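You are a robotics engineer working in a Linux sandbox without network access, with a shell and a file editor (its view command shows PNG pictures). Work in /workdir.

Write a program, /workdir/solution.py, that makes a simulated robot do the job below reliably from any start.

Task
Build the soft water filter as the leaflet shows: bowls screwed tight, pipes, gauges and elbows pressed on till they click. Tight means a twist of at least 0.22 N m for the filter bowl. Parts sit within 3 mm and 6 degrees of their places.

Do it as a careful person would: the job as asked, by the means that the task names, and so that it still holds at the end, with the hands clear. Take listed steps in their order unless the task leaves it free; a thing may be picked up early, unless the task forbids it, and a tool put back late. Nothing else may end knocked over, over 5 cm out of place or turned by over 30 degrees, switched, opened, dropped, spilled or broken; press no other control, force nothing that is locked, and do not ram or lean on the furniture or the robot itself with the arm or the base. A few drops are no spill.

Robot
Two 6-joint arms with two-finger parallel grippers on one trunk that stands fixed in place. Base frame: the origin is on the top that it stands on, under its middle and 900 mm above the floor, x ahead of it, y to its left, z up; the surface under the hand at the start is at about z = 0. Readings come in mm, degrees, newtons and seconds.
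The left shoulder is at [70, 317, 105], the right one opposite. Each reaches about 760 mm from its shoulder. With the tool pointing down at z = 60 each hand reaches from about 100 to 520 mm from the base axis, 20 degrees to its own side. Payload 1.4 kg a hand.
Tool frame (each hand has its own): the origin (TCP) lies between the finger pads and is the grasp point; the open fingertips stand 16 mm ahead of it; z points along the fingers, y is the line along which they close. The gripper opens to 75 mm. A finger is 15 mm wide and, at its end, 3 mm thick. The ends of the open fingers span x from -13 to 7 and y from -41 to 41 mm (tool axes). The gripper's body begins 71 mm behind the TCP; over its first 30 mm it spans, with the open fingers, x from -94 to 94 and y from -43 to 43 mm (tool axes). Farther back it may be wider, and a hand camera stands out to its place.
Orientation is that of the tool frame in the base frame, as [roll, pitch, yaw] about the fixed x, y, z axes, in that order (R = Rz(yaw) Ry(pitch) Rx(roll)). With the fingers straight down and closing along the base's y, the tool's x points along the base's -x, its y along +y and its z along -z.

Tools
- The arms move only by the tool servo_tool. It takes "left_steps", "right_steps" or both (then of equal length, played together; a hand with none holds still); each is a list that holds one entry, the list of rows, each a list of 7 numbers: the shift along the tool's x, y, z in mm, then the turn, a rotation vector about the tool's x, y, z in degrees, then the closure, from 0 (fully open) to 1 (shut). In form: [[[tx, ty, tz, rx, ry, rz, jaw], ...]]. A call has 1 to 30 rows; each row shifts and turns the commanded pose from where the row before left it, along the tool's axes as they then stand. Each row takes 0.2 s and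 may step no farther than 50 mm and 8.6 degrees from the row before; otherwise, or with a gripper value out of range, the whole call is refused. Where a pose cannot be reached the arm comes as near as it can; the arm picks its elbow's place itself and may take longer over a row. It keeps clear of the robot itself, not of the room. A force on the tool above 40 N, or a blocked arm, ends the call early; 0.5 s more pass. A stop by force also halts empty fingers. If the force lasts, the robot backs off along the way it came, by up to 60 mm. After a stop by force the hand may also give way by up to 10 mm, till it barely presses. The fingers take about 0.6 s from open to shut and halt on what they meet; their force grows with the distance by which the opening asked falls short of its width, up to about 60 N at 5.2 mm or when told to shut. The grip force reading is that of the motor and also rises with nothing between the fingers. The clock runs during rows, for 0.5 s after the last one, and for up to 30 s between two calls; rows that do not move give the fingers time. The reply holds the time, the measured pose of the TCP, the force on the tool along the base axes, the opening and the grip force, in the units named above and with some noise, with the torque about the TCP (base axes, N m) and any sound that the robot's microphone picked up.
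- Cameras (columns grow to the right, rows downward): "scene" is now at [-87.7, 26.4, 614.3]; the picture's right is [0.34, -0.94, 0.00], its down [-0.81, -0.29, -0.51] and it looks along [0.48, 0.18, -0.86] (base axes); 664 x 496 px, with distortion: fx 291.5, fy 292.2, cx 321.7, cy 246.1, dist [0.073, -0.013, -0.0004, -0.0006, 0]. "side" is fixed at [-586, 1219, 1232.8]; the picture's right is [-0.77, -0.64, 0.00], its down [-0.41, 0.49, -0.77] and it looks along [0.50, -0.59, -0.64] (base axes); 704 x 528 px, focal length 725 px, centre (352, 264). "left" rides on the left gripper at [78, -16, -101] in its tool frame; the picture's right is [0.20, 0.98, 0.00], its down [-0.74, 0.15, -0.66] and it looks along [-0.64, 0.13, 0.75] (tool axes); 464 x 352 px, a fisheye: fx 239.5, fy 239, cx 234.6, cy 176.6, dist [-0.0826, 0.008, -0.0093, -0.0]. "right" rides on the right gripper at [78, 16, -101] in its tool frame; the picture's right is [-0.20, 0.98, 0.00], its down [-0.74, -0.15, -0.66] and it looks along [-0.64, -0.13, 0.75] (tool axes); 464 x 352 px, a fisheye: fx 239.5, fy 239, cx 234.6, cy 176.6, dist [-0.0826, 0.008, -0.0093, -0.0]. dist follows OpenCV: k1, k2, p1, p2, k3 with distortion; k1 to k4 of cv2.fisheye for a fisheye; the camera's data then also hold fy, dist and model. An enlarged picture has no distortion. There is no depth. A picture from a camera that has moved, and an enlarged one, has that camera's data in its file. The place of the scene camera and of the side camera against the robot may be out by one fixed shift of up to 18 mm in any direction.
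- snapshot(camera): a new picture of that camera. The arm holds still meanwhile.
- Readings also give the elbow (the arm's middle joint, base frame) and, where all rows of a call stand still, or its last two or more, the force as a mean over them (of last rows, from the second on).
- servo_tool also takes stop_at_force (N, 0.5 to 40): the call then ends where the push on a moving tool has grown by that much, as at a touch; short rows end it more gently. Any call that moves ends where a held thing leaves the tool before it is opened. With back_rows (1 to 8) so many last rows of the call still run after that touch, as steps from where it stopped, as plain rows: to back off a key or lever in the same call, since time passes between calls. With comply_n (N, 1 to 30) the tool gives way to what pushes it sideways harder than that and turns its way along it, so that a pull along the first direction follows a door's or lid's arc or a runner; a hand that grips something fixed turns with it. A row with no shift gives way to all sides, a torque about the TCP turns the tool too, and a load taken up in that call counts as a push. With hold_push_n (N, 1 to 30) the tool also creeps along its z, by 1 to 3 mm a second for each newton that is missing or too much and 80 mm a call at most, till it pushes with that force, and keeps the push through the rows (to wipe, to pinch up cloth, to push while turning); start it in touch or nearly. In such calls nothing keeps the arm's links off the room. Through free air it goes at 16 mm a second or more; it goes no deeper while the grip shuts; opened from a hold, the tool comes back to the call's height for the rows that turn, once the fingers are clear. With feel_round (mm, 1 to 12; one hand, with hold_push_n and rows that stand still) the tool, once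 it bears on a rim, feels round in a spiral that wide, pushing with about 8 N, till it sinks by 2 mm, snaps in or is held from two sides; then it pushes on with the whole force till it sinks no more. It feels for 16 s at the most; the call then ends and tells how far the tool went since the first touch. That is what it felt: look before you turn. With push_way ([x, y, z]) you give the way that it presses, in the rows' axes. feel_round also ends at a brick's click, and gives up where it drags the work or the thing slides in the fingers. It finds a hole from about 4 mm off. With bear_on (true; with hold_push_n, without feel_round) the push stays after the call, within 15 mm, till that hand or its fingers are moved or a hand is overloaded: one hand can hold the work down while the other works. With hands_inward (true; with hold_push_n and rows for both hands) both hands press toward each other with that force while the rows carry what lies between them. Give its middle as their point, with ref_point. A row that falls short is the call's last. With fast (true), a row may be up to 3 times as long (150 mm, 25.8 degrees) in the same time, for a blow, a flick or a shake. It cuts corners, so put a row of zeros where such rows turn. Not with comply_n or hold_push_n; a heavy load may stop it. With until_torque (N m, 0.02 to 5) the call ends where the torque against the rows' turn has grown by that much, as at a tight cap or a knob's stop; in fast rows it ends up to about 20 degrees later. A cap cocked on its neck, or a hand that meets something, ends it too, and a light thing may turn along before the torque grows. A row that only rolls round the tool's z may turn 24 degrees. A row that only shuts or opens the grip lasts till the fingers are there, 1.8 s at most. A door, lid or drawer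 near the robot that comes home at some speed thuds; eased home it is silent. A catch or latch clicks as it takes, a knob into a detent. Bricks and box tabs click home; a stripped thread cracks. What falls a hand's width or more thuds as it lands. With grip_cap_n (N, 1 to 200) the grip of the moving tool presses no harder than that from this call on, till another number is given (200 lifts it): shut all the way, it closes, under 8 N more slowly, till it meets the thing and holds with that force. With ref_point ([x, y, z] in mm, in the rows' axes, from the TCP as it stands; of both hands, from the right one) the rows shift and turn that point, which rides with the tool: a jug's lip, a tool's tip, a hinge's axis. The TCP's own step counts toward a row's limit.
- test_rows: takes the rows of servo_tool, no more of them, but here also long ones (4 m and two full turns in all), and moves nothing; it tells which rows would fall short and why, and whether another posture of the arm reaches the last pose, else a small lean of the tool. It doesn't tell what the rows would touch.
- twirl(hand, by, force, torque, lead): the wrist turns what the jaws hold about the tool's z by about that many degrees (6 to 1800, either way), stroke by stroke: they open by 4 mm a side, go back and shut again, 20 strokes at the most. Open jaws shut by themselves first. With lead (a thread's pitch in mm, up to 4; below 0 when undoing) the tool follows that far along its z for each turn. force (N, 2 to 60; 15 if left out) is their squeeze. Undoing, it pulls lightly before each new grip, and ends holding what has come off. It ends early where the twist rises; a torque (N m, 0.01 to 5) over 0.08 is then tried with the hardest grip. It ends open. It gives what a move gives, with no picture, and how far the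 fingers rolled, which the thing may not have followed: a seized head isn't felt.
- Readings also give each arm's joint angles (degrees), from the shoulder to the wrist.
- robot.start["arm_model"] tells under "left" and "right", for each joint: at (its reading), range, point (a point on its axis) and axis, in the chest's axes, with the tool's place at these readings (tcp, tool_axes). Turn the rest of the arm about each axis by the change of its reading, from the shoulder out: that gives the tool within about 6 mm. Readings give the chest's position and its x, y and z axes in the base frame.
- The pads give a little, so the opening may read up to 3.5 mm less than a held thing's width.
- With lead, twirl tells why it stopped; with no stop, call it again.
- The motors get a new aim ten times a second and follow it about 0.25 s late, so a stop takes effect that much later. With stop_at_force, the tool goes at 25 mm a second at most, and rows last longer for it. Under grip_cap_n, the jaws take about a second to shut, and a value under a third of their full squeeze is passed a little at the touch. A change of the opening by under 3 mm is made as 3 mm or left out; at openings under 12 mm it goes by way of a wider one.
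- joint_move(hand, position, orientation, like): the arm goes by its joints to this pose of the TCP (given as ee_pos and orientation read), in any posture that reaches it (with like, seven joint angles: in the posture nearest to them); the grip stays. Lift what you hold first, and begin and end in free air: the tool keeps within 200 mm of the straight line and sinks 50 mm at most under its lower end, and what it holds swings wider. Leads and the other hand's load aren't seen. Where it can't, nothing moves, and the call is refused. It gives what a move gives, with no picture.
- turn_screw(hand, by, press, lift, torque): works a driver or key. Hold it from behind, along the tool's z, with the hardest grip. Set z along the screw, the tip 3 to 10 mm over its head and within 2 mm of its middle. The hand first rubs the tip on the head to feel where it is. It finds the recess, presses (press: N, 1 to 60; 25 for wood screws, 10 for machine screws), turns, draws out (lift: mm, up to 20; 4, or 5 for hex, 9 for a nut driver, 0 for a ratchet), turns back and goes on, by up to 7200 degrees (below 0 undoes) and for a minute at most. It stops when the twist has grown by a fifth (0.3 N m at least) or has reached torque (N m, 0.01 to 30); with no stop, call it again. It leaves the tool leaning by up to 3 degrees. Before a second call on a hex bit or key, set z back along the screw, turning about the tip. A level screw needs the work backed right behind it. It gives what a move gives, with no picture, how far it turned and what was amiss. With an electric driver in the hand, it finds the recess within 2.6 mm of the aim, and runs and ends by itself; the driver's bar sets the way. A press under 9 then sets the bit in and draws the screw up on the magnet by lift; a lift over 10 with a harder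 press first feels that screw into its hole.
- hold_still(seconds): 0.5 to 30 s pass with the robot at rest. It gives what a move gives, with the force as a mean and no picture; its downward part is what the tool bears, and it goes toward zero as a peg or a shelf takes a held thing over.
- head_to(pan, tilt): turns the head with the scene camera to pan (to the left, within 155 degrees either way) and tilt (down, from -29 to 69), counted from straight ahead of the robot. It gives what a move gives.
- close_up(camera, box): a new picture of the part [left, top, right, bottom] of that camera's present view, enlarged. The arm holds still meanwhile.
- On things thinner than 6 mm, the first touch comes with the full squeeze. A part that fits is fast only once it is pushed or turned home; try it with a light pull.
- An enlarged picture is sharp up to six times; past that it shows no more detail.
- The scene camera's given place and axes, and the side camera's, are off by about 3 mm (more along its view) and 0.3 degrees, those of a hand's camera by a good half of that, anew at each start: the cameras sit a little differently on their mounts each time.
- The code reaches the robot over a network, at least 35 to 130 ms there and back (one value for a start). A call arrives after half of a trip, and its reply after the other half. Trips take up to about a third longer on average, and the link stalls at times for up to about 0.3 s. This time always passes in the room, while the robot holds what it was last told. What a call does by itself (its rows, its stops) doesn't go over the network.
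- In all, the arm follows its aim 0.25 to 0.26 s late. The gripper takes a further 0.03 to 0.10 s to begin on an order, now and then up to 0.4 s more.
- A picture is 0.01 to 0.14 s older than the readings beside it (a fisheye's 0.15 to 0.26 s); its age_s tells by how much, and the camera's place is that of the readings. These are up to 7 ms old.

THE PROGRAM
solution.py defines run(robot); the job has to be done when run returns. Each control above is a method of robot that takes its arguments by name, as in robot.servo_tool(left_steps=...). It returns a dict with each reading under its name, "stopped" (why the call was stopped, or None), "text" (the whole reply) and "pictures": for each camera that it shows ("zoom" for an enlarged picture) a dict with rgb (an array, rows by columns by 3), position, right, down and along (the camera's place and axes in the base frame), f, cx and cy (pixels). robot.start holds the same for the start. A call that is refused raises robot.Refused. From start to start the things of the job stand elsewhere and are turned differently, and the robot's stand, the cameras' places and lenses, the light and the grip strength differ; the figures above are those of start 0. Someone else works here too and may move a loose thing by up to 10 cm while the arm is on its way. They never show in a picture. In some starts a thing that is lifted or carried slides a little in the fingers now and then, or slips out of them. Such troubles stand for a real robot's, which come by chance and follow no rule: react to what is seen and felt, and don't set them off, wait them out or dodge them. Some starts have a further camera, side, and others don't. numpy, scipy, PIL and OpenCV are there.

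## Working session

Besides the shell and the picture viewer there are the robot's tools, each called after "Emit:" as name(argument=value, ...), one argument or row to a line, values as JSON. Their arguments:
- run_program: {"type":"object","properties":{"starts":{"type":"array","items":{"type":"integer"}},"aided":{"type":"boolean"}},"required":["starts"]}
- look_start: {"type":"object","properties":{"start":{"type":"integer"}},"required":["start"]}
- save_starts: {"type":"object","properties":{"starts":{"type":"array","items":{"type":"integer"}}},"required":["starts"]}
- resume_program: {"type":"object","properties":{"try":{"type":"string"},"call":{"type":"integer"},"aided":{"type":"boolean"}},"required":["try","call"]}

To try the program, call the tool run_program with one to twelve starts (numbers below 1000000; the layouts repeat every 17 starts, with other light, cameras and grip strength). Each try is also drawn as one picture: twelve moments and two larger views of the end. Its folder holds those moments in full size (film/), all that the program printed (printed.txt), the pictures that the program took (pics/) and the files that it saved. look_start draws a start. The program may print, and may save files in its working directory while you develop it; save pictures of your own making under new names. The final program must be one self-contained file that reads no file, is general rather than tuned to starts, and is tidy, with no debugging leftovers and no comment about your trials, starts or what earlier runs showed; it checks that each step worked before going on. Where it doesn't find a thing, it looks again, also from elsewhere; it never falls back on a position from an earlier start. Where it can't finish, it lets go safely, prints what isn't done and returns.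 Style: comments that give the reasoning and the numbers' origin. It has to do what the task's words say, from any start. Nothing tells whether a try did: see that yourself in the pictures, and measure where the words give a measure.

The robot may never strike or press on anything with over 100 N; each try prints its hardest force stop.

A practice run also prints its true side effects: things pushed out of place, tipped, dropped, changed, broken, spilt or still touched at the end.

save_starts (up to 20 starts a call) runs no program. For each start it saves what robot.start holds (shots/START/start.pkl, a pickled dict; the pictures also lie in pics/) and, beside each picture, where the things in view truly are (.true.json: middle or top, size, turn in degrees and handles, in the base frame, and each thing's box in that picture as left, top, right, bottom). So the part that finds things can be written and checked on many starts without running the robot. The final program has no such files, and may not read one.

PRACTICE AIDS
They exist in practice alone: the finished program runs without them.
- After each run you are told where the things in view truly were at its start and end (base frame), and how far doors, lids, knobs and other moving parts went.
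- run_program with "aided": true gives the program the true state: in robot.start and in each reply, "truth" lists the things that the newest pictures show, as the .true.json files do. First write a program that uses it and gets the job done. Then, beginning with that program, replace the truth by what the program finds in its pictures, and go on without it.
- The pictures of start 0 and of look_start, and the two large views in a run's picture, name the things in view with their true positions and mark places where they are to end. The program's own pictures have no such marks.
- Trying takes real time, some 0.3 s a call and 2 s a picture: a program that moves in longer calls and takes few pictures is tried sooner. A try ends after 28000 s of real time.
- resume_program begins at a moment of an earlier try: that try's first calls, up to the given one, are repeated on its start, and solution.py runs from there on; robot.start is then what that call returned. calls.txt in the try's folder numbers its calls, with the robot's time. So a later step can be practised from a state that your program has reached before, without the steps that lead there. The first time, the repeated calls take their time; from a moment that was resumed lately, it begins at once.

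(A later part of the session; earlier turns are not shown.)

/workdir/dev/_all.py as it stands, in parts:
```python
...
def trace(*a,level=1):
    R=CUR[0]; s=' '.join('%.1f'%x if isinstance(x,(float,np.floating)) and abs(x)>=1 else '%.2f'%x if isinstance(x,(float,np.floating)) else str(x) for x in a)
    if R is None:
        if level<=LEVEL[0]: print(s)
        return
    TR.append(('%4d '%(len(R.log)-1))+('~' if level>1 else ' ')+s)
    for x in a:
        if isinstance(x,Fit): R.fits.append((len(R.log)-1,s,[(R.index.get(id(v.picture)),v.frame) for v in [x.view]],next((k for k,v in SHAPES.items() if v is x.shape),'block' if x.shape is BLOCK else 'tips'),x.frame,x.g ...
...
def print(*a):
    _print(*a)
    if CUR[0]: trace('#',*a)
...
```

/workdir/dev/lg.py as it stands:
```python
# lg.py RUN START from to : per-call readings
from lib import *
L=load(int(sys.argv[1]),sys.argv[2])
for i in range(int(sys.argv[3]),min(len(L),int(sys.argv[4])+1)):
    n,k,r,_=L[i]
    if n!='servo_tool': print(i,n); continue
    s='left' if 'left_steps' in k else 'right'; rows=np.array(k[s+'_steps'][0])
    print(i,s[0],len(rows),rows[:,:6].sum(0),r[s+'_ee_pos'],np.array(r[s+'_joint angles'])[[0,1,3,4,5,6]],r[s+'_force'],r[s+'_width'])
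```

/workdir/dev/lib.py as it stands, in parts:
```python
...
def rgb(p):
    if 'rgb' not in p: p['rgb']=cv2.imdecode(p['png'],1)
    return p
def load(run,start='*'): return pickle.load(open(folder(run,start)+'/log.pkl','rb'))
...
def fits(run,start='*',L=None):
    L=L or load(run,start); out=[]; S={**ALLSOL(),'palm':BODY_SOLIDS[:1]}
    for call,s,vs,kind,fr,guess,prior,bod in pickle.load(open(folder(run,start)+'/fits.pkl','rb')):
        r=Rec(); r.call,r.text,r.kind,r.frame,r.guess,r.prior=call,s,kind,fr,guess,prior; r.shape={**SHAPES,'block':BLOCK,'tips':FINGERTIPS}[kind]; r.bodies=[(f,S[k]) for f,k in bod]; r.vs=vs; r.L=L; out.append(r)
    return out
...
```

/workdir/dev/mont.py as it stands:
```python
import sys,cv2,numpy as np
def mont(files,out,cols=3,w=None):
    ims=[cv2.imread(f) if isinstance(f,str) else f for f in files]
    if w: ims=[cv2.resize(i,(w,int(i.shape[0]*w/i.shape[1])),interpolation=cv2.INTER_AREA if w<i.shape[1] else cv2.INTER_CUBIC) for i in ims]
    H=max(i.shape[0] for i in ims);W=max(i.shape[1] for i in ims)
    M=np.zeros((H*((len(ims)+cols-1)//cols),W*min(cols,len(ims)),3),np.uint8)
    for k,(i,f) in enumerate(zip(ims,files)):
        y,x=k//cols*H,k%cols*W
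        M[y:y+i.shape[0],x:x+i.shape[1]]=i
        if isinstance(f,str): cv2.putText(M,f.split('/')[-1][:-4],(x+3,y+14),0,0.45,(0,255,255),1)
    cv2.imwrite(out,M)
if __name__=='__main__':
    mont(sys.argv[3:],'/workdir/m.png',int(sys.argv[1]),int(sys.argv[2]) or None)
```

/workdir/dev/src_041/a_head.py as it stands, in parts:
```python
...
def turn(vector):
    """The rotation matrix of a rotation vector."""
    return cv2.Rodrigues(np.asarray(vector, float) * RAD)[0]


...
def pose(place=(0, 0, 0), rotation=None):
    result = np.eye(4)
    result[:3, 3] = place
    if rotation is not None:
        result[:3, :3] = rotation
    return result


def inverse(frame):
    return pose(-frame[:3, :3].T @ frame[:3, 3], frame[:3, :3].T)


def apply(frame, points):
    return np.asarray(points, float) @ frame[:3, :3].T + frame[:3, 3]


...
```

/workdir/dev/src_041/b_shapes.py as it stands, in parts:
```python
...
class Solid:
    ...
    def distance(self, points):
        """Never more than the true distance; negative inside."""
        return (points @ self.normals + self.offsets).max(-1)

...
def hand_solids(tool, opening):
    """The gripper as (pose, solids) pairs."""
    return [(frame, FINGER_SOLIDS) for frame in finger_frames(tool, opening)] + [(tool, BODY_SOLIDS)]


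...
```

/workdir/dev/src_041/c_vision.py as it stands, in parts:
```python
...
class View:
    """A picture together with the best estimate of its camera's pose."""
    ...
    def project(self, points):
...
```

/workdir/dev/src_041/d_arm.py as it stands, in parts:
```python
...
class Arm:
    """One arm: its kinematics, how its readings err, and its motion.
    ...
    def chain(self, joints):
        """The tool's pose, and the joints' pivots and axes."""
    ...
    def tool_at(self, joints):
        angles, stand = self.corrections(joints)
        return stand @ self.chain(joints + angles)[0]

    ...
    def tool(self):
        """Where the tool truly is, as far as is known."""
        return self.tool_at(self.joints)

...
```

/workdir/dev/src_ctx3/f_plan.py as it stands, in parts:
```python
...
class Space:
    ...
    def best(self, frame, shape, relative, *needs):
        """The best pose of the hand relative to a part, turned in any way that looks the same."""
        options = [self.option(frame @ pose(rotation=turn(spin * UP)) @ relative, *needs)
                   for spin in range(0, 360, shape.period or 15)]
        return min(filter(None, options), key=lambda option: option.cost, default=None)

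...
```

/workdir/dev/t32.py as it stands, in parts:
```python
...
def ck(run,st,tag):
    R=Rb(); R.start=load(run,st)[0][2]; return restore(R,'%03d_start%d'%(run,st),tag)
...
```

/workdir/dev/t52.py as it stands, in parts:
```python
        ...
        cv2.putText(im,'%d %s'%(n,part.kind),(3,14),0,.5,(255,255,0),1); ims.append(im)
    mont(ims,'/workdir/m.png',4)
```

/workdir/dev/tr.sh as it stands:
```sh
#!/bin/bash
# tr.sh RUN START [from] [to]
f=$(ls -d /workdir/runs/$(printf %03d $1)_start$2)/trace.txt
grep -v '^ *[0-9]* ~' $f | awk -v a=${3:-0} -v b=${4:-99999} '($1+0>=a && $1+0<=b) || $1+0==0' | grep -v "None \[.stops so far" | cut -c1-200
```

```bash
cd /workdir/dev; for s in 102 109 104; do echo == $s; n=$(./tr.sh 41 $s | grep "#" | head -1 | awk '{print $1}'); ./tr.sh 41 $s $((n-5)) $((n+32)); done; echo; grep -h foreign ../runs/041*/trace.txt | awk '{print $3,$4}' | sort -n | uniq -c | tail -20
```

```text
== 102
 186    review [-0.4  0.7 -0.1] 0.06 0.01 s1.00 c1.00 v0.68 q1.00 n65
 187    checkpoint carbon cartridge 187
 187  SEAT carbon cartridge left [320.7 567.   14. ] pitch 8 yaw 1.4 -28.9 cost 0.03 2.3 0.00
 190    inspect carbon cartridge [-1.5 -2.7 -1.9  0.2 -0.4 -0. ] [319.1 564.3  12.2] s0.96 c0.96 v1.00 q0.93 n92
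 191    foreign 132 59
 191  # carbon cartridge: something has come to stand beside the carbon cartridge
 194    confirm sediment cartridge [ 0.1 -0.4  1.2  0.4 -0.3  0.1] s0.93 c0.99 v1.00 q0.92 n89 s0.93 c0.99 v1.00 q0.92 n89
 196    confirm bowl [ 1.3  0.1 -1.1  0.   0.3 -0.1] s0.86 c0.91 v1.00 q0.80 n116 s0.85 c0.91 v1.00 q0.80 n115
 198    confirm link pipe [ 0.5 -0.2  0.8  0.3 -0.4  0.1] s0.92 c0.96 v1.00 q0.89 n164 s0.92 c0.96 v1.00 q0.89 n164
 200    confirm bowl [  3.9 -11.3  -0.7   0.3   0.3  -0.7] s0.20 c0.32 v1.00 q0.11 n28 s0.13 c0.29 v1.00 q0.06 n17
 202    confirm gauge [-0.3 -3.2  0.2  0.2 -0.2 -0. ] s0.96 c0.98 v1.00 q0.94 n111 s0.66 c0.98 v1.00 q0.65 n76
 204    confirm carbon cartridge [ 1.8 -1.9 -0.6  0.4 -0.2  0. ] s0.91 c0.94 v1.00 q0.87 n87 s0.91 c0.94 v1.00 q0.87 n87
 206    confirm inlet elbow [-0.9 -4.  -0.5  0.3 -0.1 -0.2] s0.99 c0.85 v1.00 q0.89 n131 s0.55 c0.58 v1.00 q0.39 n73
 208    confirm bowl [-2.1 -2.2 -3.3 -0.1  0.3 -0.2] s0.85 c0.83 v1.00 q0.75 n116 s0.64 c0.59 v1.00 q0.45 n87
 211    found bowl [376.1 495.8  57.7] 0 1.2 0.00 0.73
 211  SEAT carbon cartridge left [319.1 564.3  13.6] pitch 15 yaw 1.4 -28.9 cost 0.01 2.1 0.00
 214    inspect carbon cartridge [ 0.8 -0.3 -0.5  0.3 -0.5 -0. ] [319.9 564.   13.1] s0.96 c0.96 v1.00 q0.93 n92
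 219    inspect carbon cartridge [ 0.6  0.  -0.1  0.3 -0.3 -0. ] [319.9 563.7  13.2] s0.99 c0.94 v1.00 q0.95 n95
== 109
  78    block right [-2.9  0.8 -3.2 -0.6  0.2  0. ] s0.77 c0.68 v1.00 q0.60 n273
  79    inspect ring [-0.8  2.3  0.3 -0.2  0.4 -0. ] [ 295.8 -223.4   14.8] s0.95 c0.95 v1.00 q0.92 n122
  80    foreign 34 2
  80  # carbon sealing ring: something has come to stand beside the ring
  83    confirm link pipe [-2.   0.6 -1.4 -0.4  0.2  0.4] s0.88 c0.90 v1.00 q0.81 n149 s0.89 c0.90 v1.00 q0.82 n151
  85    confirm outlet elbow [-0.3 -0.5 -0.3 -0.  -0.5 -0.5] s0.98 c0.98 v1.00 q0.96 n118 s0.98 c0.98 v1.00 q0.96 n118
  87    confirm ring [-1.5 -0.3 -1.4 -0.3  0.4  0.5] s0.87 c0.99 v1.00 q0.86 n111 s0.84 c0.99 v1.00 q0.84 n108
  89    confirm ring [-1.4 -1.6 -0.7 -0.3  0.3  0.2] s0.85 c1.00 v1.00 q0.85 n109 s0.84 c1.00 v1.00 q0.84 n108
  91    confirm gauge [-0.6 -1.2  1.3 -0.1 -0.2 -0. ] s0.87 c0.99 v1.00 q0.86 n101 s0.87 c0.99 v1.00 q0.86 n101
  91  SEAT carbon sealing ring left [ 295.9 -223.3   14.7] pitch 38 yaw -60.0 -0.80 cost 1.1 1.5 2.8
  96    inspect ring [ 1.1 -0.6  0.8  0.2  0.2  0. ] [ 297.  -224.    15.4] s0.94 c0.92 v1.00 q0.89 n120
 102    inspect ring [-0.8 -0.9  0.1 -0.   0.3 -0. ] [ 296.  -224.8   14.9] s0.94 c0.81 v0.91 q0.81 n109
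 105    gripped 4.6 19.5
 106    held ring [-0.2  0.2  0.9 -3.2  1.5  1.1] [  2.6 -26.3  14.4] s0.98 c0.83 v0.79 q0.86 n99
 109    held ring [ 0.2 -0.1 -0.1 -0.2 -0.2  0.2] [  2.5 -26.4  14.6] s0.98 c1.00 v0.79 q0.98 n99
 110    block left [ 0.9  1.4  0.2  0.1 -0.1  0.3] s0.93 c0.93 v0.76 q0.89 n328
 110    offset [-1.8 -2.5 14.5]
== 104
 275    block left [ 0.   0.3 -0.1  0.   0.1  0. ] s0.97 c0.94 v0.39 q0.73 n188
 276    review [ 0.4 -0.1  0.4] 0.36 0.00 s0.97 c1.00 v0.68 q0.97 n63
 277    checkpoint resin bowl 277
 277  SEAT resin bowl left [429.9 404.2  18.4] pitch 38 yaw -0.12 -45.1 cost 1.1 0.04 0.15
 280    other? [19.2  3.7  1.8  0.2 -0.1 -0. ] s0.21 c0.19 v1.00 q0.09 n31 0.22
 280    inspect bowl [ 2.3 -1.5 -0.1  0.3  0.2 -0. ] [432.2 402.7  18.3] s0.22 c0.22 v1.00 q0.10 n33
 280  # resin bowl: the bowl is not where it was
 283    confirm link pipe [-1.1 -0.2  0.5  0.1 -0.2  0.1] s0.91 c0.75 v1.00 q0.74 n163 s0.91 c0.75 v1.00 q0.74 n163
 285    confirm bowl [ 0.2 -0.6 -1.7 -0.4  0.5  0.1] s0.74 c0.84 v1.00 q0.66 n100 s0.73 c0.85 v1.00 q0.65 n99
 287    confirm bowl [-2.   0.5 -2.6 -0.4  0.2  0.2] s0.88 c0.69 v1.00 q0.69 n121 s0.88 c0.69 v1.00 q0.69 n121
 291    found bowl [383.4 441.4  63.7] 0 0.04 0.00 0.71
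 291  SEAT resin bowl left [383.4 441.4  17.5] pitch 22 yaw 15.0 -45.1 cost 0.16 0.01 0.15
 294    other? [-0.4  1.2  0.5 -0.3  0.1  0. ] s0.86 c0.90 v1.00 q0.79 n125 0.86
 294    inspect bowl [-0.4  1.2  0.5 -0.3  0.1  0. ] [383.  442.5  18. ] s0.86 c0.90 v1.00 q0.80 n126
 298    inspect bowl [-0.1 -0.1 -0.1 -0.2  0.1  0. ] [382.9 442.7  17.7] s0.91 c0.86 v1.00 q0.82 n134
 303    gripped 53.2 54.1
 304    slid? bowl [ 0.1  0.4  0.1 -0.   0.1 -0.1] s0.84 c0.80 v0.80 q0.72 n99 0.84
 304    held bowl [ 0.1  0.4  0.1  0.   0.  -0. ] [29.9 -0.2 79.5] s0.84 c0.80 v0.80 q0.72 n99
 307    slid? bowl [ 0.2 -0.1 -0.2  0.1  0.1 -0. ] s0.75 c0.83 v0.80 q0.66 n88 0.73
 307    held bowl [ 0.1 -0.  -0.2  0.1  0.  -0. ] [29.9 -0.1 79.7] s0.73 c0.83 v0.80 q0.64 n86
 308    block left [-0.3 -1.1 -0.3 -0.1 -0.  -0.2] s0.98 c0.91 v0.17 q0.31 n81
 308    offset [-0.9  2.9 14.5]

    178 0 0
      2 1 0
      1 2 0
      1 4 0
      2 6 0
      1 8 0
      1 9 0
      2 11 0
      1 22 0
      1 34 2
      1 132 59
```

```bash
cd /workdir/dev; python3 - <<'E'
import re,glob
for f in sorted(glob.glob('/workdir/runs/041_start*/trace.txt')):
    L=open(f).read().split('\n'); out=[]; last=[]
    for l in L:
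        if 'twist' in l: last.append(l.replace('~',' ').split())
        if 'checkpoint' in l and last:
            out.append('%s (free %s; before %s)'%(last[-1][3],last[-1][4],' '.join(x[3] for x in last[-4:-1]))); last=[]
    print(f.split('/')[-2],out)
E
```

```text
041_start100 ['0.42 (free 0.07; before 0.07 0.15 0.37)', '0.46 (free 0.07; before 0.12 0.35 0.38)', '0.48 (free 0.07; before 0.08 0.09 0.34)']
041_start101 ['0.42 (free 0.07; before 0.09 0.30 0.38)', '0.43 (free 0.07; before 0.07 0.13 0.37)', '0.44 (free 0.06; before 0.29 0.34 0.38)']
041_start102 ['0.43 (free 0.07; before 0.24 0.29 0.35)', '0.41 (free 0.07; before 0.16 0.21 0.29)', '0.43 (free 0.07; before 0.06 0.14 0.35)']
041_start103 ['0.73 (free 0.07; before 0.32 0.38 0.39)', '0.77 (free 0.07; before 0.35 0.40 0.39)', '0.42 (free 0.07; before 0.06 0.14 0.34)']
041_start104 ['0.41 (free 0.07; before 0.22 0.31 0.33)', '0.46 (free 0.06; before 0.22 0.29 0.34)', '0.41 (free 0.07; before 0.20 0.32 0.36)']
041_start105 ['0.43 (free 0.06; before 0.18 0.27 0.32)', '0.41 (free 0.07; before 0.28 0.36 0.40)', '0.53 (free 0.07; before 0.33 0.37 0.40)']
041_start106 ['0.58 (free 0.06; before 0.19 0.26 0.32)', '0.44 (free 0.08; before 0.13 0.36 0.40)', '0.58 (free 0.07; before 0.32 0.40 0.40)']
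041_start107 ['0.46 (free 0.07; before 0.23 0.36 0.39)', '0.41 (free 0.07; before 0.13 0.14 0.33)', '0.70 (free 0.07; before 0.30 0.40 0.39)']
041_start108 ['0.42 (free 0.07; before 0.04 0.08 0.31)', '0.42 (free 0.06; before 0.12 0.36 0.39)', '0.62 (free 0.07; before 0.36 0.40 0.40)']
041_start109 ['0.41 (free 0.07; before 0.10 0.06 0.13)', '0.45 (free 0.06; before 0.27 0.36 0.39)', '0.42 (free 0.07; before 0.07 0.15 0.35)']
041_start110 ['0.41 (free 0.07; before 0.09 0.15 0.37)', '0.42 (free 0.06; before 0.08 0.13 0.37)', '0.41 (free 0.06; before 0.24 0.30 0.37)']
041_start111 ['0.43 (free 0.07; before 0.08 0.07 0.15)', '0.41 (free 0.07; before 0.05 0.15 0.40)', '0.41 (free 0.07; before 0.21 0.27 0.38)']
```

```bash
cd /workdir/dev; ./tr.sh 41 106 | grep "SEAT\|checkpoint" | head -50; python3 - <<'E'
from lib import *
for st in (106,105,100):
    L=load(41,st); print(st)
    for i,e in enumerate(L):
        r=e[2]
        if 'left_ee_pos' in r:
            p=np.array(r['left_ee_pos']); f=np.array(r['left_force'])
            if p[1]>480 and np.linalg.norm(f)>2.8: print(i,p,f,r['left_width'])
E
```

```text
  40    checkpoint sediment sealing ring 40
  40  SEAT sediment sealing ring left [ 350.1 -156.    23.6] pitch 30 yaw -45.0 30.2 cost 0.52 1.6 2.6
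  74    checkpoint carbon sealing ring 74
  74  SEAT carbon sealing ring right [ 350.7 -241.    23.6] pitch 38 yaw 15.0 60.2 cost 1.1 1.6 2.7
 127    checkpoint resin sealing ring 127
 127  SEAT resin sealing ring right [ 451.  -240.7   23.6] pitch 38 yaw 15.0 -269.8 cost 1.1 1.6 2.9
 158    checkpoint resin cartridge 158
 158  SEAT resin cartridge left [358.2 394.8  16.3] pitch 15 yaw 15.2 -29.8 cost 0.01 0.00 0.00
 191    checkpoint carbon cartridge 191
 191  SEAT carbon cartridge left [356.3 563.5  17.1] pitch 8 yaw 0.24 -14.8 cost 0.03 1.9 0.00
 226    checkpoint sediment cartridge 226
 226  SEAT sediment cartridge left [358.1 480.   15.8] pitch 15 yaw 30.2 0.25 cost 0.01 0.00 0.00
 257    checkpoint resin bowl 257
 257  SEAT resin bowl left [451.2 481.9  17.5] pitch 30 yaw 0.33 -29.8 cost 0.52 0.59 0.16
 475    checkpoint carbon bowl 475
 475  SEAT carbon bowl left [452.4 394.4  17.2] pitch 38 yaw 0.25 -29.8 cost 1.1 0.04 0.16
 665    checkpoint sediment bowl 665
 665  SEAT sediment bowl left [452.5 564.9  18.7] pitch 45 yaw 45.3 0.25 cost 1.7 1.5 0.16
 853    checkpoint first link pipe 853
 853  SEAT first link pipe left [257.7 400.9  16.4] pitch 22 yaw 0.40 0.25 cost 0.16 0.11 1.4
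 899    checkpoint second link pipe 899
 899  SEAT second link pipe right [ 450.6 -150.7   16.7] pitch 38 yaw 0.40 0.25 cost 1.1 0.08 1.6
 935    checkpoint inlet gauge 935
 935  SEAT inlet gauge left [ 260.2 -161.3   16.8] pitch 38 yaw -44.8 -44.8 cost 1.1 0.03 0.49
 971    checkpoint outlet gauge 971
 971  SEAT outlet gauge left [257.  478.2  16.9] pitch 30 yaw 45.3 45.2 cost 0.52 0.00 1.6
1001    checkpoint inlet elbow 1001
1001  SEAT free spot left [255.4 551.5  18.2] pitch 45 yaw -269.7 30.2 cost 1.7 0.47 0.00
1022  SEAT inlet elbow left [343.1 449.9  16.6] pitch 8 yaw 30.2 -269.8 cost 0.03 0.00 1.8
1053    checkpoint outlet elbow 1053
1053  SEAT outlet elbow right [ 260.4 -231.4   16.5] pitch 15 yaw -267.6 -269.8 cost 0.01 0.59 1.4
106
105
37 [408.3 515.  178.5] [-1.9 -1.1 -2.3] 75.1
185 [348.9 571.8 111.1] [1.8 2.2 1.5] 52.9
100
38 [405.1 510.2 176.5] [-2.  -1.5 -1.3] 75.0
```

View /workdir/runs/041_start106/film.png

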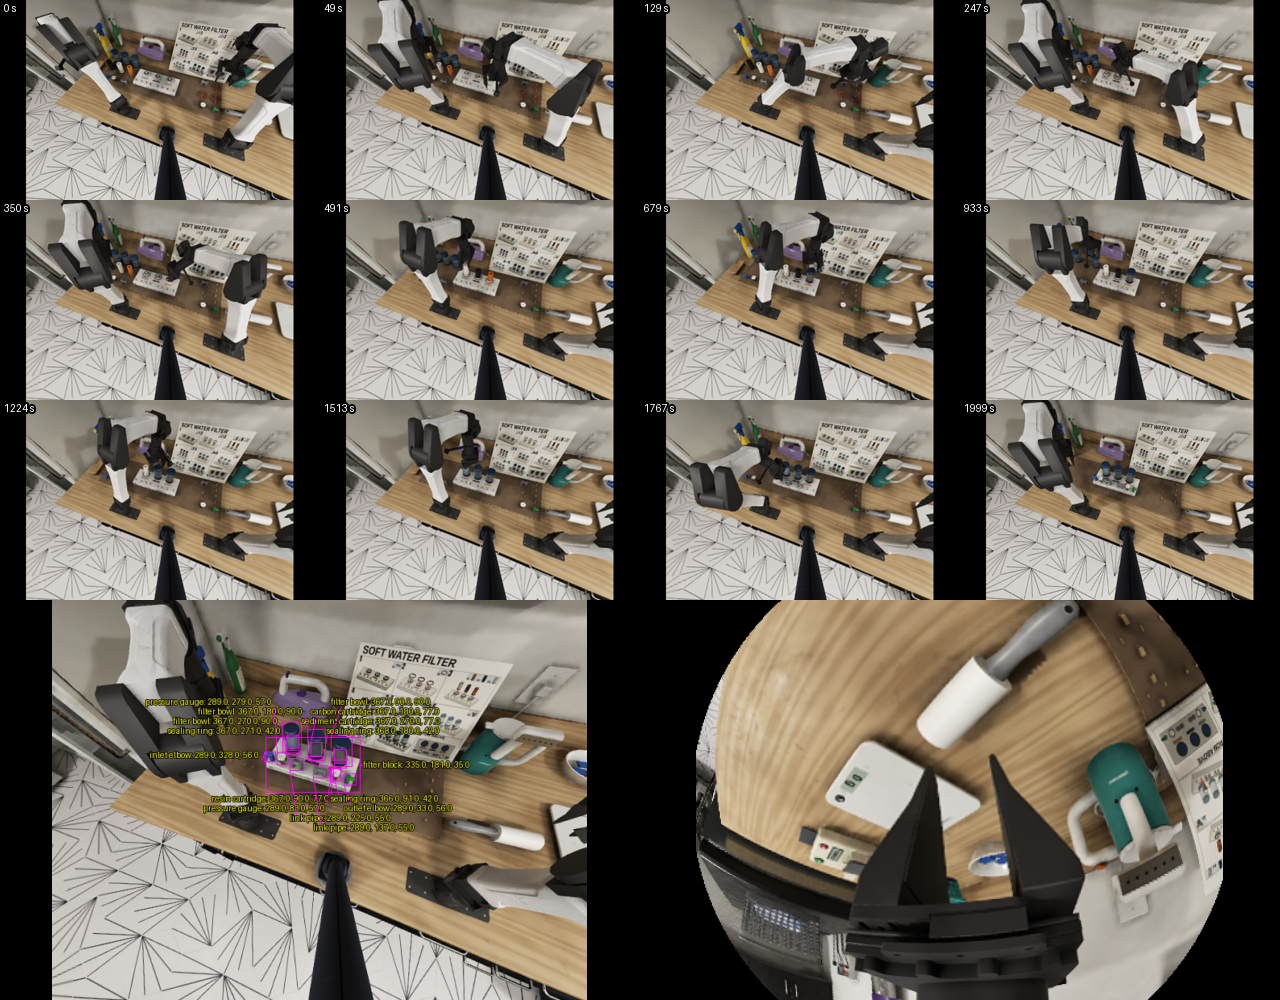

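```bash
cd /workdir/dev; python3 lg.py 41 106 30 42 | cut -c1-170; python3 lg.py 41 106 665 684 | cut -c1-170; python3 - <<'E'
from lib import *
L=load(41,106)
print([(i,e[1].get('camera')) for i,e in enumerate(L) if e[0]=='snapshot'])
E
```

```text
30 l 22 [ 2.7 -3.7  9.8 13.2 -0.2 69.7] [317.5, 192.3, 135.2] [ 24.    2.7  98.5  71.5  83.6 -34.3] [1.2, 0.0, 1.5] 74.9
31 snapshot
32 l 14 [  2.7   1.5   2.9 -14.2 -21.2 -33.5] [317.1, 191.7, 133.1] [ 22.9 -18.6 121.3  45.   89.7  -1.7] [1.1, -0.9, 0.5] 74.9
33 snapshot
34 l 24 [-24.5 295.9 -48.9 -23.9  26.3 -62.7] [268.3, 502.1, 174.2] [-43.8   8.2  83.7  81.1  90.6  -0.1] [-0.2, -0.7, -2.0] 74.9
35 snapshot
36 close_up
37 close_up
38 l 11 [-110.1  -85.6   17.2    2.7   -5.2   14.7] [406.9, 503.8, 175.5] [-30.3  31.9  50.8  85.2  89.9  -1.1] [-0.9, -1.7, -0.9] 74.9
39 snapshot
40 close_up
41 l 30 [ -50.4 -575.7   43.    14.6  -18.9   72.6] [362.4, -124.7, 136.1] [55.6 46.3 38.6 67.7 95.5  8.2] [2.0, -3.1, 0.7] 74.9
42 l 10 [33.6 -1.1 60.5 -0.1  0.7 -0.1] [362.1, -125.5, 68.8] [55.7 43.3 59.1 51.  95.5  8.3] [0.2, -1.3, 0.3] 74.9
665 l 5 [ -1.8  -0.4 -35.4  -0.6  -0.3  -0.3] [367.5, 186.2, 164.2] [ 23.3  17.9  74.1  85.4  85.3 -44.7] [-1.5, 0.8, -1.0] 66.5
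666 l 30 [  55.1  311.8   93.6  -47.1  -22.8 -104.6] [442.3, 553.9, 140.8] [-30.5  13.1  93.9  31.2 100.8   8.9] [0.2, 0.7, 1.0] 66.5
667 l 6 [10.3 -0.5 10.9  0.  -0.   0. ] [442.4, 554.3, 125.4] [-30.6  13.4  97.2  27.5 100.8   9. ] [0.4, -0.2, 0.7] 66.5
668 l 4 [0. 0. 0. 0. 0. 0.] [442.1, 554.8, 125.4] [-30.6  13.4  97.2  27.5 101.1   9.2] [-0.2, 0.2, -0.3] 72.5
669 close_up
670 snapshot
671 l 4 [ 8.8  1.4 11.4  0.4  0.3  0.4] [441.7, 556.5, 110.2] [-31.   14.3  99.2  25.1 100.5   9. ] [-0.6, -0.6, 0.4] 72.5
672 l 3 [-7.6 -1.1 -3.4 -0.3 -1.   0.1] [442.3, 557.1, 111.2] [-31.   14.3  99.2  24.8 100.6   9. ] [-0.8, -1.2, -0.2] 72.5
673 close_up
674 l 3 [ 9.6  0.4  6.8 -0.2  0.6  0.3] [443.6, 557.5, 108.6] [-30.9  14.4  99.9  23.6 100.7   9. ] [0.9, 0.6, 1.9] 72.5
675 l 4 [ 7.2  1.5  8.1 -0.2  0.1 -0. ] [442.5, 558.1, 97.1] [-31.   14.9 101.8  21.4 100.6   8.8] [0.6, -0.8, 0.0] 72.5
676 l 4 [ 6.9 -1.8  7.1  0.1 -0.   0.2] [442.4, 557.6, 86.0] [-30.9  15.6 103.4  19.3 100.7   8.7] [-1.4, -0.8, 0.5] 72.5
677 l 3 [-9.8 -0.2 -4.4  0.4 -1.2 -0.7] [443.1, 558.6, 86.8] [-30.9  15.6 103.4  19.1 101.    8.7] [-0.7, -1.2, -1.2] 72.5
678 l 4 [0. 0. 0. 0. 0. 0.] [443.8, 558.7, 87.5] [-30.9  15.6 103.3  19.  100.8   8.7] [-0.3, 0.6, 1.1] 52.6
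679 close_up
680 l 4 [-15.6   0.2 -17.1   0.   -0.4   0. ] [441.2, 556.9, 98.8] [-30.9  15.3 100.2  23.8 100.8   8.7] [-0.9, 0.3, -2.6] 52.6
681 l 26 [  74.7 -213.  -206.6   30.8   -0.6   33.8] [363.3, 271.9, 206.5] [  7.9 -19.  108.7  49.   96.    4.6] [-0.1, 1.1, 0.8] 52.6
682 close_up
683 l 4 [11.5 -0.5 13.3  0.1 -0.2 -0.8] [363.7, 271.9, 189.1] [  7.9 -20.  113.7  44.6  96.    4.6] [0.8, -0.5, -0.2] 52.6
684 l 3 [-4.2 -0.2 -3.5  0.1 -0.4 -0.1] [362.7, 271.7, 189.1] [  7.9 -20.  113.6  45.   96.    4.6] [-0.3, 0.1, -2.4] 52.6
[(5, 'scene'), (16, 'right'), (18, 'right'), (20, 'right'), (22, 'right'), (27, 'left'), (29, 'left'), (31, 'left'), (33, 'left'), (35, 'left'), (39, 'left'), (45, 'left'), (60, 'left'), (66, 'left'), (72, 'left'), (79, 'right'), (93, 'right'), (100, 'right'), (108, 'right'), (114, 'left'), (125, 'left'), (132, 'right'), (145, 'right'), (150, 'right'), (156, 'right'), (163, 'left'), (165, 'left'), (180, 'left'), (184, 'left'), (189, 'left'), (195, 'left'), (211, 'left'), (215, 'left'), (219, 'left'), (224, 'left'), (230, 'left'), (246, 'left'), (250, 'left'), (255, 'left'), (261, 'left'), (275, 'left'), (282, 'left'), (286, 'left'), (289, 'left'), (293, 'left'), (312, 'left'), (333, 'left'), (352, 'left'), (369, 'left'), (389, 'left'), (415, 'left'), (441, 'left'), (463, 'left'), (473, 'left'), (479, 'left'), (494, 'left'), (500, 'left'), (507, 'left'), (511, 'left'), (517, 'left'), (521, 'left'), (541, 'left'), (561, 'left'), (581, 'left'), (602, 'left'), (623, 'left'), (643, 'left'), (663, 'left'), (670, 'left'), (697, 'left'), (700, 'left'), (723, 'left'), (747, 'left'), (767, 'left'), (787, 'left'), (807, 'left'), (828, 'left'), (851, 'left'), (856, 'left'), (858, 'left'), (872, 'left'), (877, 'left'), (881, 'left'), (887, 'left'), (897, 'left'),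 (904, 'right'), (918, 'right'), (922, 'right'), (933, 'right'), (942, 'left'), (955, 'left'), (959, 'left'), (969, 'left'), (975, 'left'), (987, 'left'), (990, 'left'), (999, 'left'), (1005, 'left'), (1026, 'left'), (1038, 'left'), (1043, 'left'), (1051, 'left'), (1058, 'right'), (1060, 'right'), (1072, 'right'), (1079, 'right'), (1090, 'right')]
```

```bash
cd /workdir/dev; python3 - <<'E'
from lib import *
L=load(41,106); ims=[]
for c in (35,39,195,670,1005,5):
    p=list(L[c][2]['pictures'].values())[0]; im=rgb(p)['rgb'][...,::-1]; im=cv2.resize(im,(640,int(640*im.shape[0]/im.shape[1]))); cv2.putText(im,str(c),(3,14),0,.5,(255,255,0),1); ims.append(im)
mont(ims,'/workdir/m.png',3)
E
ls ../runs/041_start106/film; grep -il "starch" ../shots/*/pics/*.true.json | head -3
```

```text
00_0s.png
01_49s.png
02_129s.png
03_247s.png
04_350s.png
05_491s.png
06_679s.png
07_933s.png
08_1224s.png
09_1513s.png
10_1767s.png
11_1999s.png
```

View /workdir/m.png

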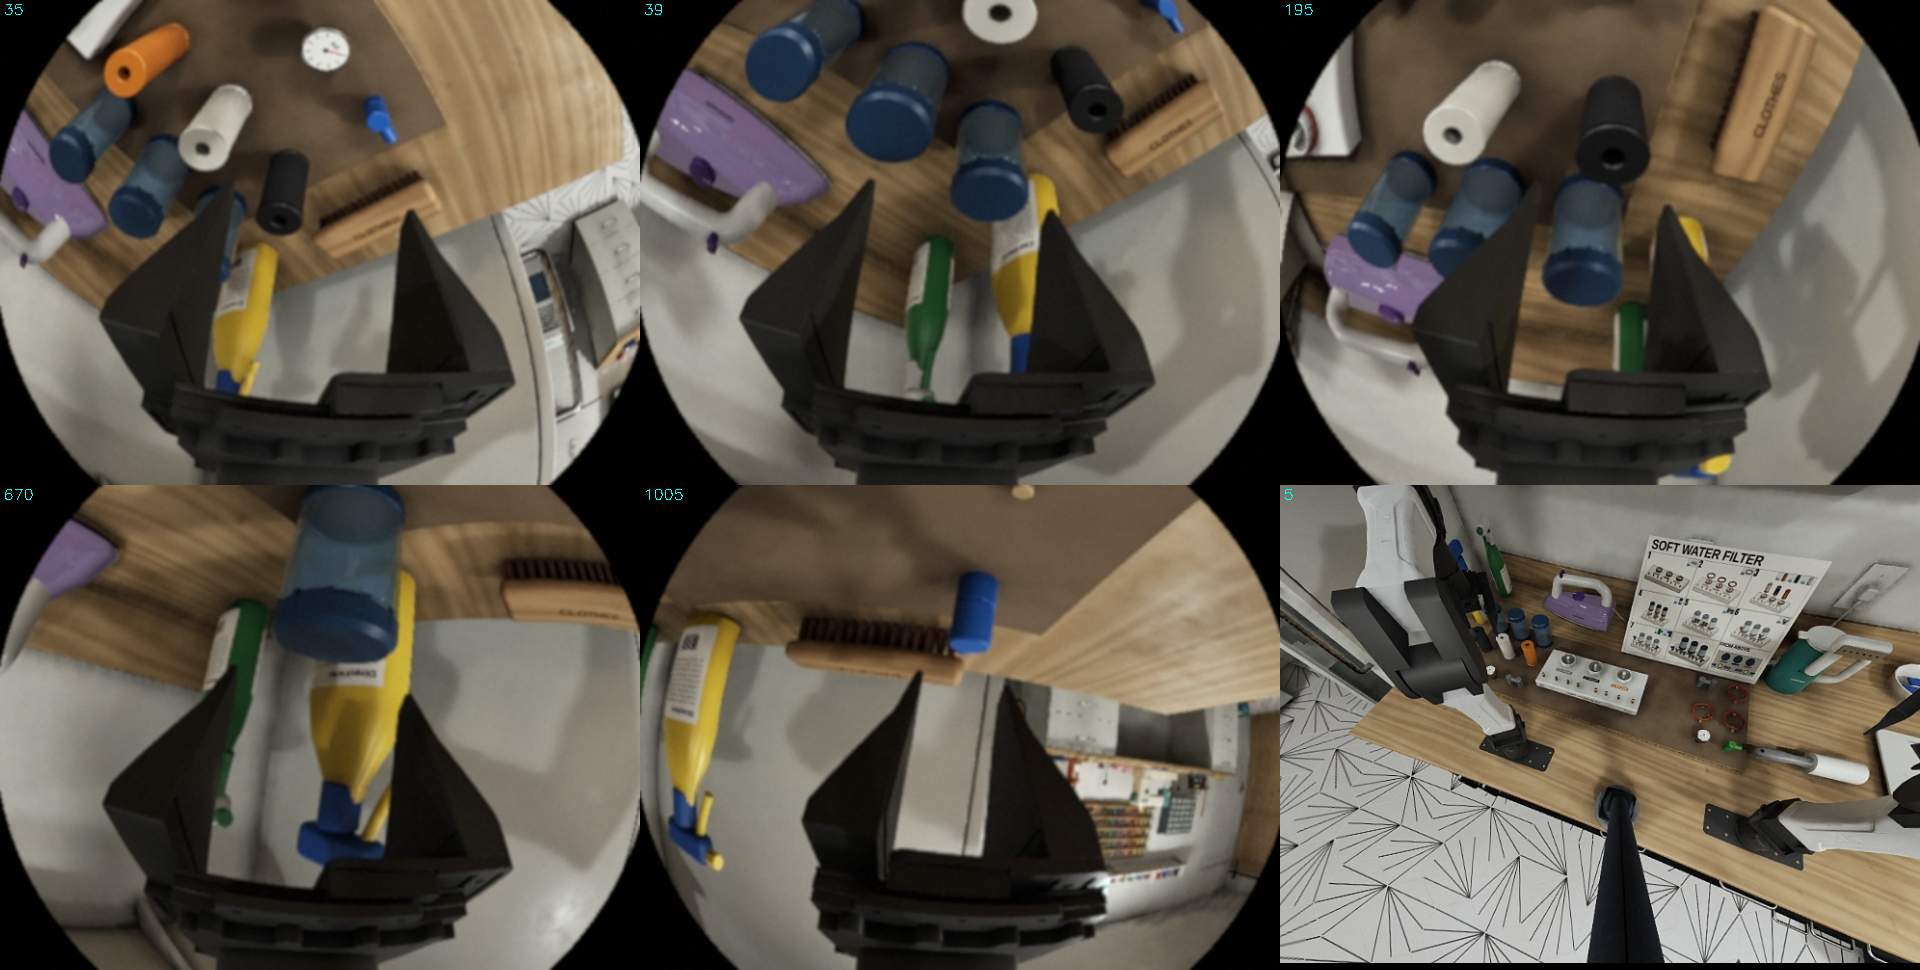

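```bash
cd /workdir/dev; cat > t71.py <<'E'
from lib import *
from t32 import ck
from scipy.optimize import least_squares
L=load(41,106); F=fits(41,106,L)
def view(c,near):
    f=[f for f in F if f.call==near][0]; p=rgb(list(L[c][2]['pictures'].values())[0]); return View(p,f.vs[0][1])
V=[view(670,669),view(1005,1006),view(35,36)]
k=464/640
def tri(px):
    r=least_squares(lambda X:np.concatenate([v.project(X)-np.array(p)*k for v,p in zip(V,px) if p]),[480,660,150]); return r.x,r.fun
print('head',tri([(338,360),(48,353),None]))
print('neck',tri([(342,300),(45,310),(228,372)]))
print('trigger tip',tri([(392,295),(68,308),(256,365)]))
head=tri([(338,360),(48,353),None])[0]
B=ck(41,106,'first link pipe'); arm=B.bench.arms[0]
# replay all commanded rows approximately
from scipy.spatial.transform import Rotation as Rot
prev=None; out=[]
for i,e in enumerate(L):
    r=e[2]
    if 'left_ee_pos' not in r: continue
    T=pose(r['left_ee_pos'],Rot.from_euler('xyz',r['left_orientation'],degrees=True).as_matrix())
    if prev is not None and 'left_steps' in e[1]:
        C=prev.copy(); best=(1e9,)
        for row in e[1]['left_steps'][0]:
            C=C@pose(row[:3],turn(row[3:6]))
            if C[1,3]<420: continue
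            j=np.array(r['left_joint angles'])[Arm.JOINTS]
            corr=arm.tool_at(j)@inverse(arm.chain(j)[0]); tool=corr@C
            d=min(s.distance(apply(inverse(fr),head[None])).min() for fr,ss in hand_solids(tool,75) for s in ss)
            if d<best[0]: best=(d,i,tool[:3,3])
        if best[0]<90: print('%.0f'%best[0],*best[1:])
    prev=T
E
python3 t71.py; grep -n "BODY_SOLIDS\|def hand_solids" -A6 src/b_shapes.py | head -60
```

```text
286:BODY_SOLIDS = [box((-94, 12), (-45, 45), (-100, -60)), box((-78, -10), (-34, 34), (-240, -100)),
287-               box((-10, 70), (-24, 24), (-135, -105)), box((62, 96), (-32, 32), (-126, -88))]
288-# The camera's line of sight to the grasp point, ending short of what is held.
289-SIGHT = Solid([(78, y, -101) for y in (-16, 16)] + [(x, y, -20) for x in (12, 40) for y in (-22, 22)])
290-
291-
292-def corners_of(bodies):
--
301:def hand_solids(tool, opening):
302-    """The gripper as (pose, solids) pairs."""
303:    return [(frame, FINGER_SOLIDS) for frame in finger_frames(tool, opening)] + [(tool, BODY_SOLIDS)]
304-
305-
306-def finger_solids(tool, opening):
307-    """What the hand's own camera sees of the gripper."""
308:    return hand_solids(tool, opening)[:2] + [(tool, BODY_SOLIDS[:1])]
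309-
310-Traceback (most recent call last):
  File "/workdir/dev/t71.py", line 7, in <module>
    V=[view(670,669),view(1005,1006),view(35,36)]
                     ~~~~^^^^^^^^^^^
  File "/workdir/dev/t71.py", line 6, in view
    f=[f for f in F if f.call==near][0]; p=rgb(list(L[c][2]['pictures'].values())[0]); return View(p,f.vs[0][1])
      ~~~~~~~~~~~~~~~~~~~~~~~~~~~~~~^^^
IndexError: list index out of range
```

```bash
cd /workdir/dev; ./tr.sh 41 106 1001 1012; ./tr.sh 41 106 34 40; sed -i 's/view(1005,1006)/view(1005,1004)/' t71.py; python3 t71.py
```

```text
1001    checkpoint inlet elbow 1001
1001  SEAT free spot left [255.4 551.5  18.2] pitch 45 yaw -269.7 30.2 cost 1.7 0.47 0.00
1004    inspect inlet elbow [-0.1 -0.4 -0.7  0.2  0.4  0.6] [255.3 551.1  17.5] s0.94 c0.74 v1.00 q0.77 n97
1005    foreign 0 0
1008    inspect inlet elbow [-0.   0.3  0.3  0.4  0.4 -0.3] [255.7 551.5  18.2] s0.99 c0.58 v1.00 q0.70 n95
  37    found inlet elbow [255.4 551.5  35.2] 0 0.30 0.00 0.85
  37    found bowl [451.2 481.9  63.5] 0 0.33 0.00 0.66
  40    found bowl [452.5 564.9  64.7] 0 0.34 0.00 0.68
  40    checkpoint sediment sealing ring 40
  40  SEAT sediment sealing ring left [ 350.1 -156.    23.6] pitch 30 yaw -45.0 30.2 cost 0.52 1.6 2.6
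head (array([485.1, 654.5, 218.8]), array([ 0.4,  1.1, -0.6, -1.3]))
neck (array([489.7, 654.6, 176.3]), array([ 0.3,  1.8, -2.3, -1.5,  1.6, -0.8]))
trigger tip (array([457.3, 663.4, 167.5]), array([-0.3,  1.5, -0.7, -1.1,  1.1, -1.1]))
59 38 [415.2 505.4 183.8]
70 41 [396.8 495.4 169.1]
24 192 [358.4 561.9 138.4]
32 193 [356.2 561.6 143.4]
23 196 [354.7 565.8 128.9]
22 197 [356.3 563.5 125.9]
23 198 [356.  564.2 114.1]
24 199 [356.6 565.2 112.5]
40 201 [354.9 563.6  98.1]
40 202 [356.5 564.8  96.9]
53 203 [356.7 564.7  83.6]
54 204 [356.1 565.1  82.6]
49 205 [357.1 567.2  86.7]
54 206 [355.8 565.3  82.2]
30 208 [356.8 564.9 105. ]
28 209 [352.  550.3 109.1]
88 232 [355.1 479.8 119.5]
77 233 [356.4 478.2 107.2]
84 234 [354.5 479.  112.4]
72 236 [356.5 478.6  97.9]
71 237 [355.8 479.9  92.8]
66 238 [356.3 479.1  83.4]
69 239 [357.2 480.2  87.5]
67 240 [356.2 480.3  83.9]
65 241 [356.  479.6  82.8]
75 243 [355.6 478.3  96.2]
70 244 [355.  470.6  97.8]
89 267 [448.1 480.4 108.4]
86 268 [448.1 481.1 101.3]
89 270 [448.  479.9 104.3]
76 666 [444.5 561.5 147.4]
73 667 [445.9 558.7 141.5]
73 668 [446.2 559.2 141.1]
61 671 [445.6 561.9 126.7]
66 672 [448.5 562.7 133.6]
53 674 [444.4 560.7 115.2]
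51 675 [446.4 563.8 113.4]
51 676 [446.8 562.  107.4]
50 677 [449.3 564.9 111.6]
53 678 [447.1 563.3 102.4]
54 680 [447.8 563.1 116.2]
51 681 [445.5 552.9 113.9]
53 1023 [341.4 449.7  75.4]
56 1024 [345.7 451.2  82.9]
52 1027 [343.6 451.5  69.5]
51 1028 [345.  451.5  73.6]
65 1030 [340.2 449.2  59.5]
70 1031 [343.  451.   52.5]
73 1032 [342.3 449.7  49.9]
75 1033 [342.6 450.6  47.7]
54 1035 [345.6 452.2  74.3]
52 1036 [343.8 448.8  80.6]
```

```bash
cd /workdir/dev; sed -n 262,310p src/b_shapes.py; grep -n "def distance" -A6 src/b_shapes.py; python3 - <<'E'
from lib import *
L=load(41,106); ims=[]
for c,box_ in ((195,(250,260,400,352)),(1005,(0,190,130,310)),(670,(190,190,330,300))):
    p=list(L[c][2]['pictures'].values())[0]; im=rgb(p)['rgb'][...,::-1]; x0,y0,x1,y1=box_; im=cv2.resize(im[y0:y1,x0:x1],None,fx=4,fy=4,interpolation=cv2.INTER_CUBIC); 
    o=np.zeros((500,620,3),np.uint8); o[:im.shape[0],:im.shape[1]]=im; ims.append(o)
mont(ims,'/workdir/m.png',3)
E
```

```text
class Fingertips:
    """The outline of the open fingers as their own camera sees them, in tool axes."""

    def __init__(self):
        back, rows = np.arange(1.5, 24, 1.5), []  # distances from the tip
        for mirror in np.array([(1, 1, 1), (1, -1, 1)]):
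            inner = np.c_[-3 - 1.05 * back + 0.009 * back ** 2, 37.5 + 0 * back, 16 - back]
            outer = np.c_[7.5 + 0 * back, 39.87 + 0.18 * back, 16 - back]
            tip = np.array([(7, y, 15.7) for y in (38.2, 38.5, 38.8, 39.1)])
            rows += [edges(inner * mirror, (1, 0, 1), (-1, 0, 1), "black"),
                     edges(outer * mirror, mirror * (0, -0.18, 1), mirror * Y_AXIS, "black"),
                     edges(tip * mirror, Y_AXIS, UP, "black")]
        self.rows = np.vstack(rows)

    def outline(self, _eye):
        return self.rows


# A finger's cross-sections: (z, x of its back, x of its front, its thickness), in tool axes.
FINGER = [(16, -3, 7, 3), (-4, -23, 8, 7), (-24, -42, 9, 14), (-44, -70, 10, 23), (-62, -94, 11, 28)]
FINGER_SOLIDS = [Solid([(x, y, z) for z, back, front, thickness in pair
                        for x in (back, front) for y in (0, thickness)])
                 for pair in zip(FINGER, FINGER[1:])]
# The palm, the wrist's barrel, and the camera on its stalk, which stands to either side.
BODY_SOLIDS = [box((-94, 12), (-45, 45), (-100, -60)), box((-78, -10), (-34, 34), (-240, -100)),
               box((-10, 70), (-24, 24), (-135, -105)), box((62, 96), (-32, 32), (-126, -88))]
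# The camera's line of sight to the grasp point, ending short of what is held.
SIGHT = Solid([(78, y, -101) for y in (-16, 16)] + [(x, y, -20) for x in (12, 40) for y in (-22, 22)])


def corners_of(bodies):
    """The corners of all the solids in (pose, solids) pairs."""
    return np.vstack([apply(frame, solid.points) for frame, solids in bodies for solid in solids])


def finger_frames(tool, opening):
    return [tool @ pose((0, side * opening / 2, 0), np.diag([1., side, 1])) for side in (1, -1)]


def hand_solids(tool, opening):
    """The gripper as (pose, solids) pairs."""
    return [(frame, FINGER_SOLIDS) for frame in finger_frames(tool, opening)] + [(tool, BODY_SOLIDS)]


def finger_solids(tool, opening):
    """What the hand's own camera sees of the gripper."""
    return hand_solids(tool, opening)[:2] + [(tool, BODY_SOLIDS[:1])]


20:    def distance(self, points):
21-        """Never more than the true distance; negative inside."""
22-        return (points @ self.normals + self.offsets).max(-1)
23-
24-    def hides(self, eye, points, margin):
25-        """Which lines of sight pass through the body, grown by the margin."""
26-        near = eye @ self.normals + self.offsets - margin
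```

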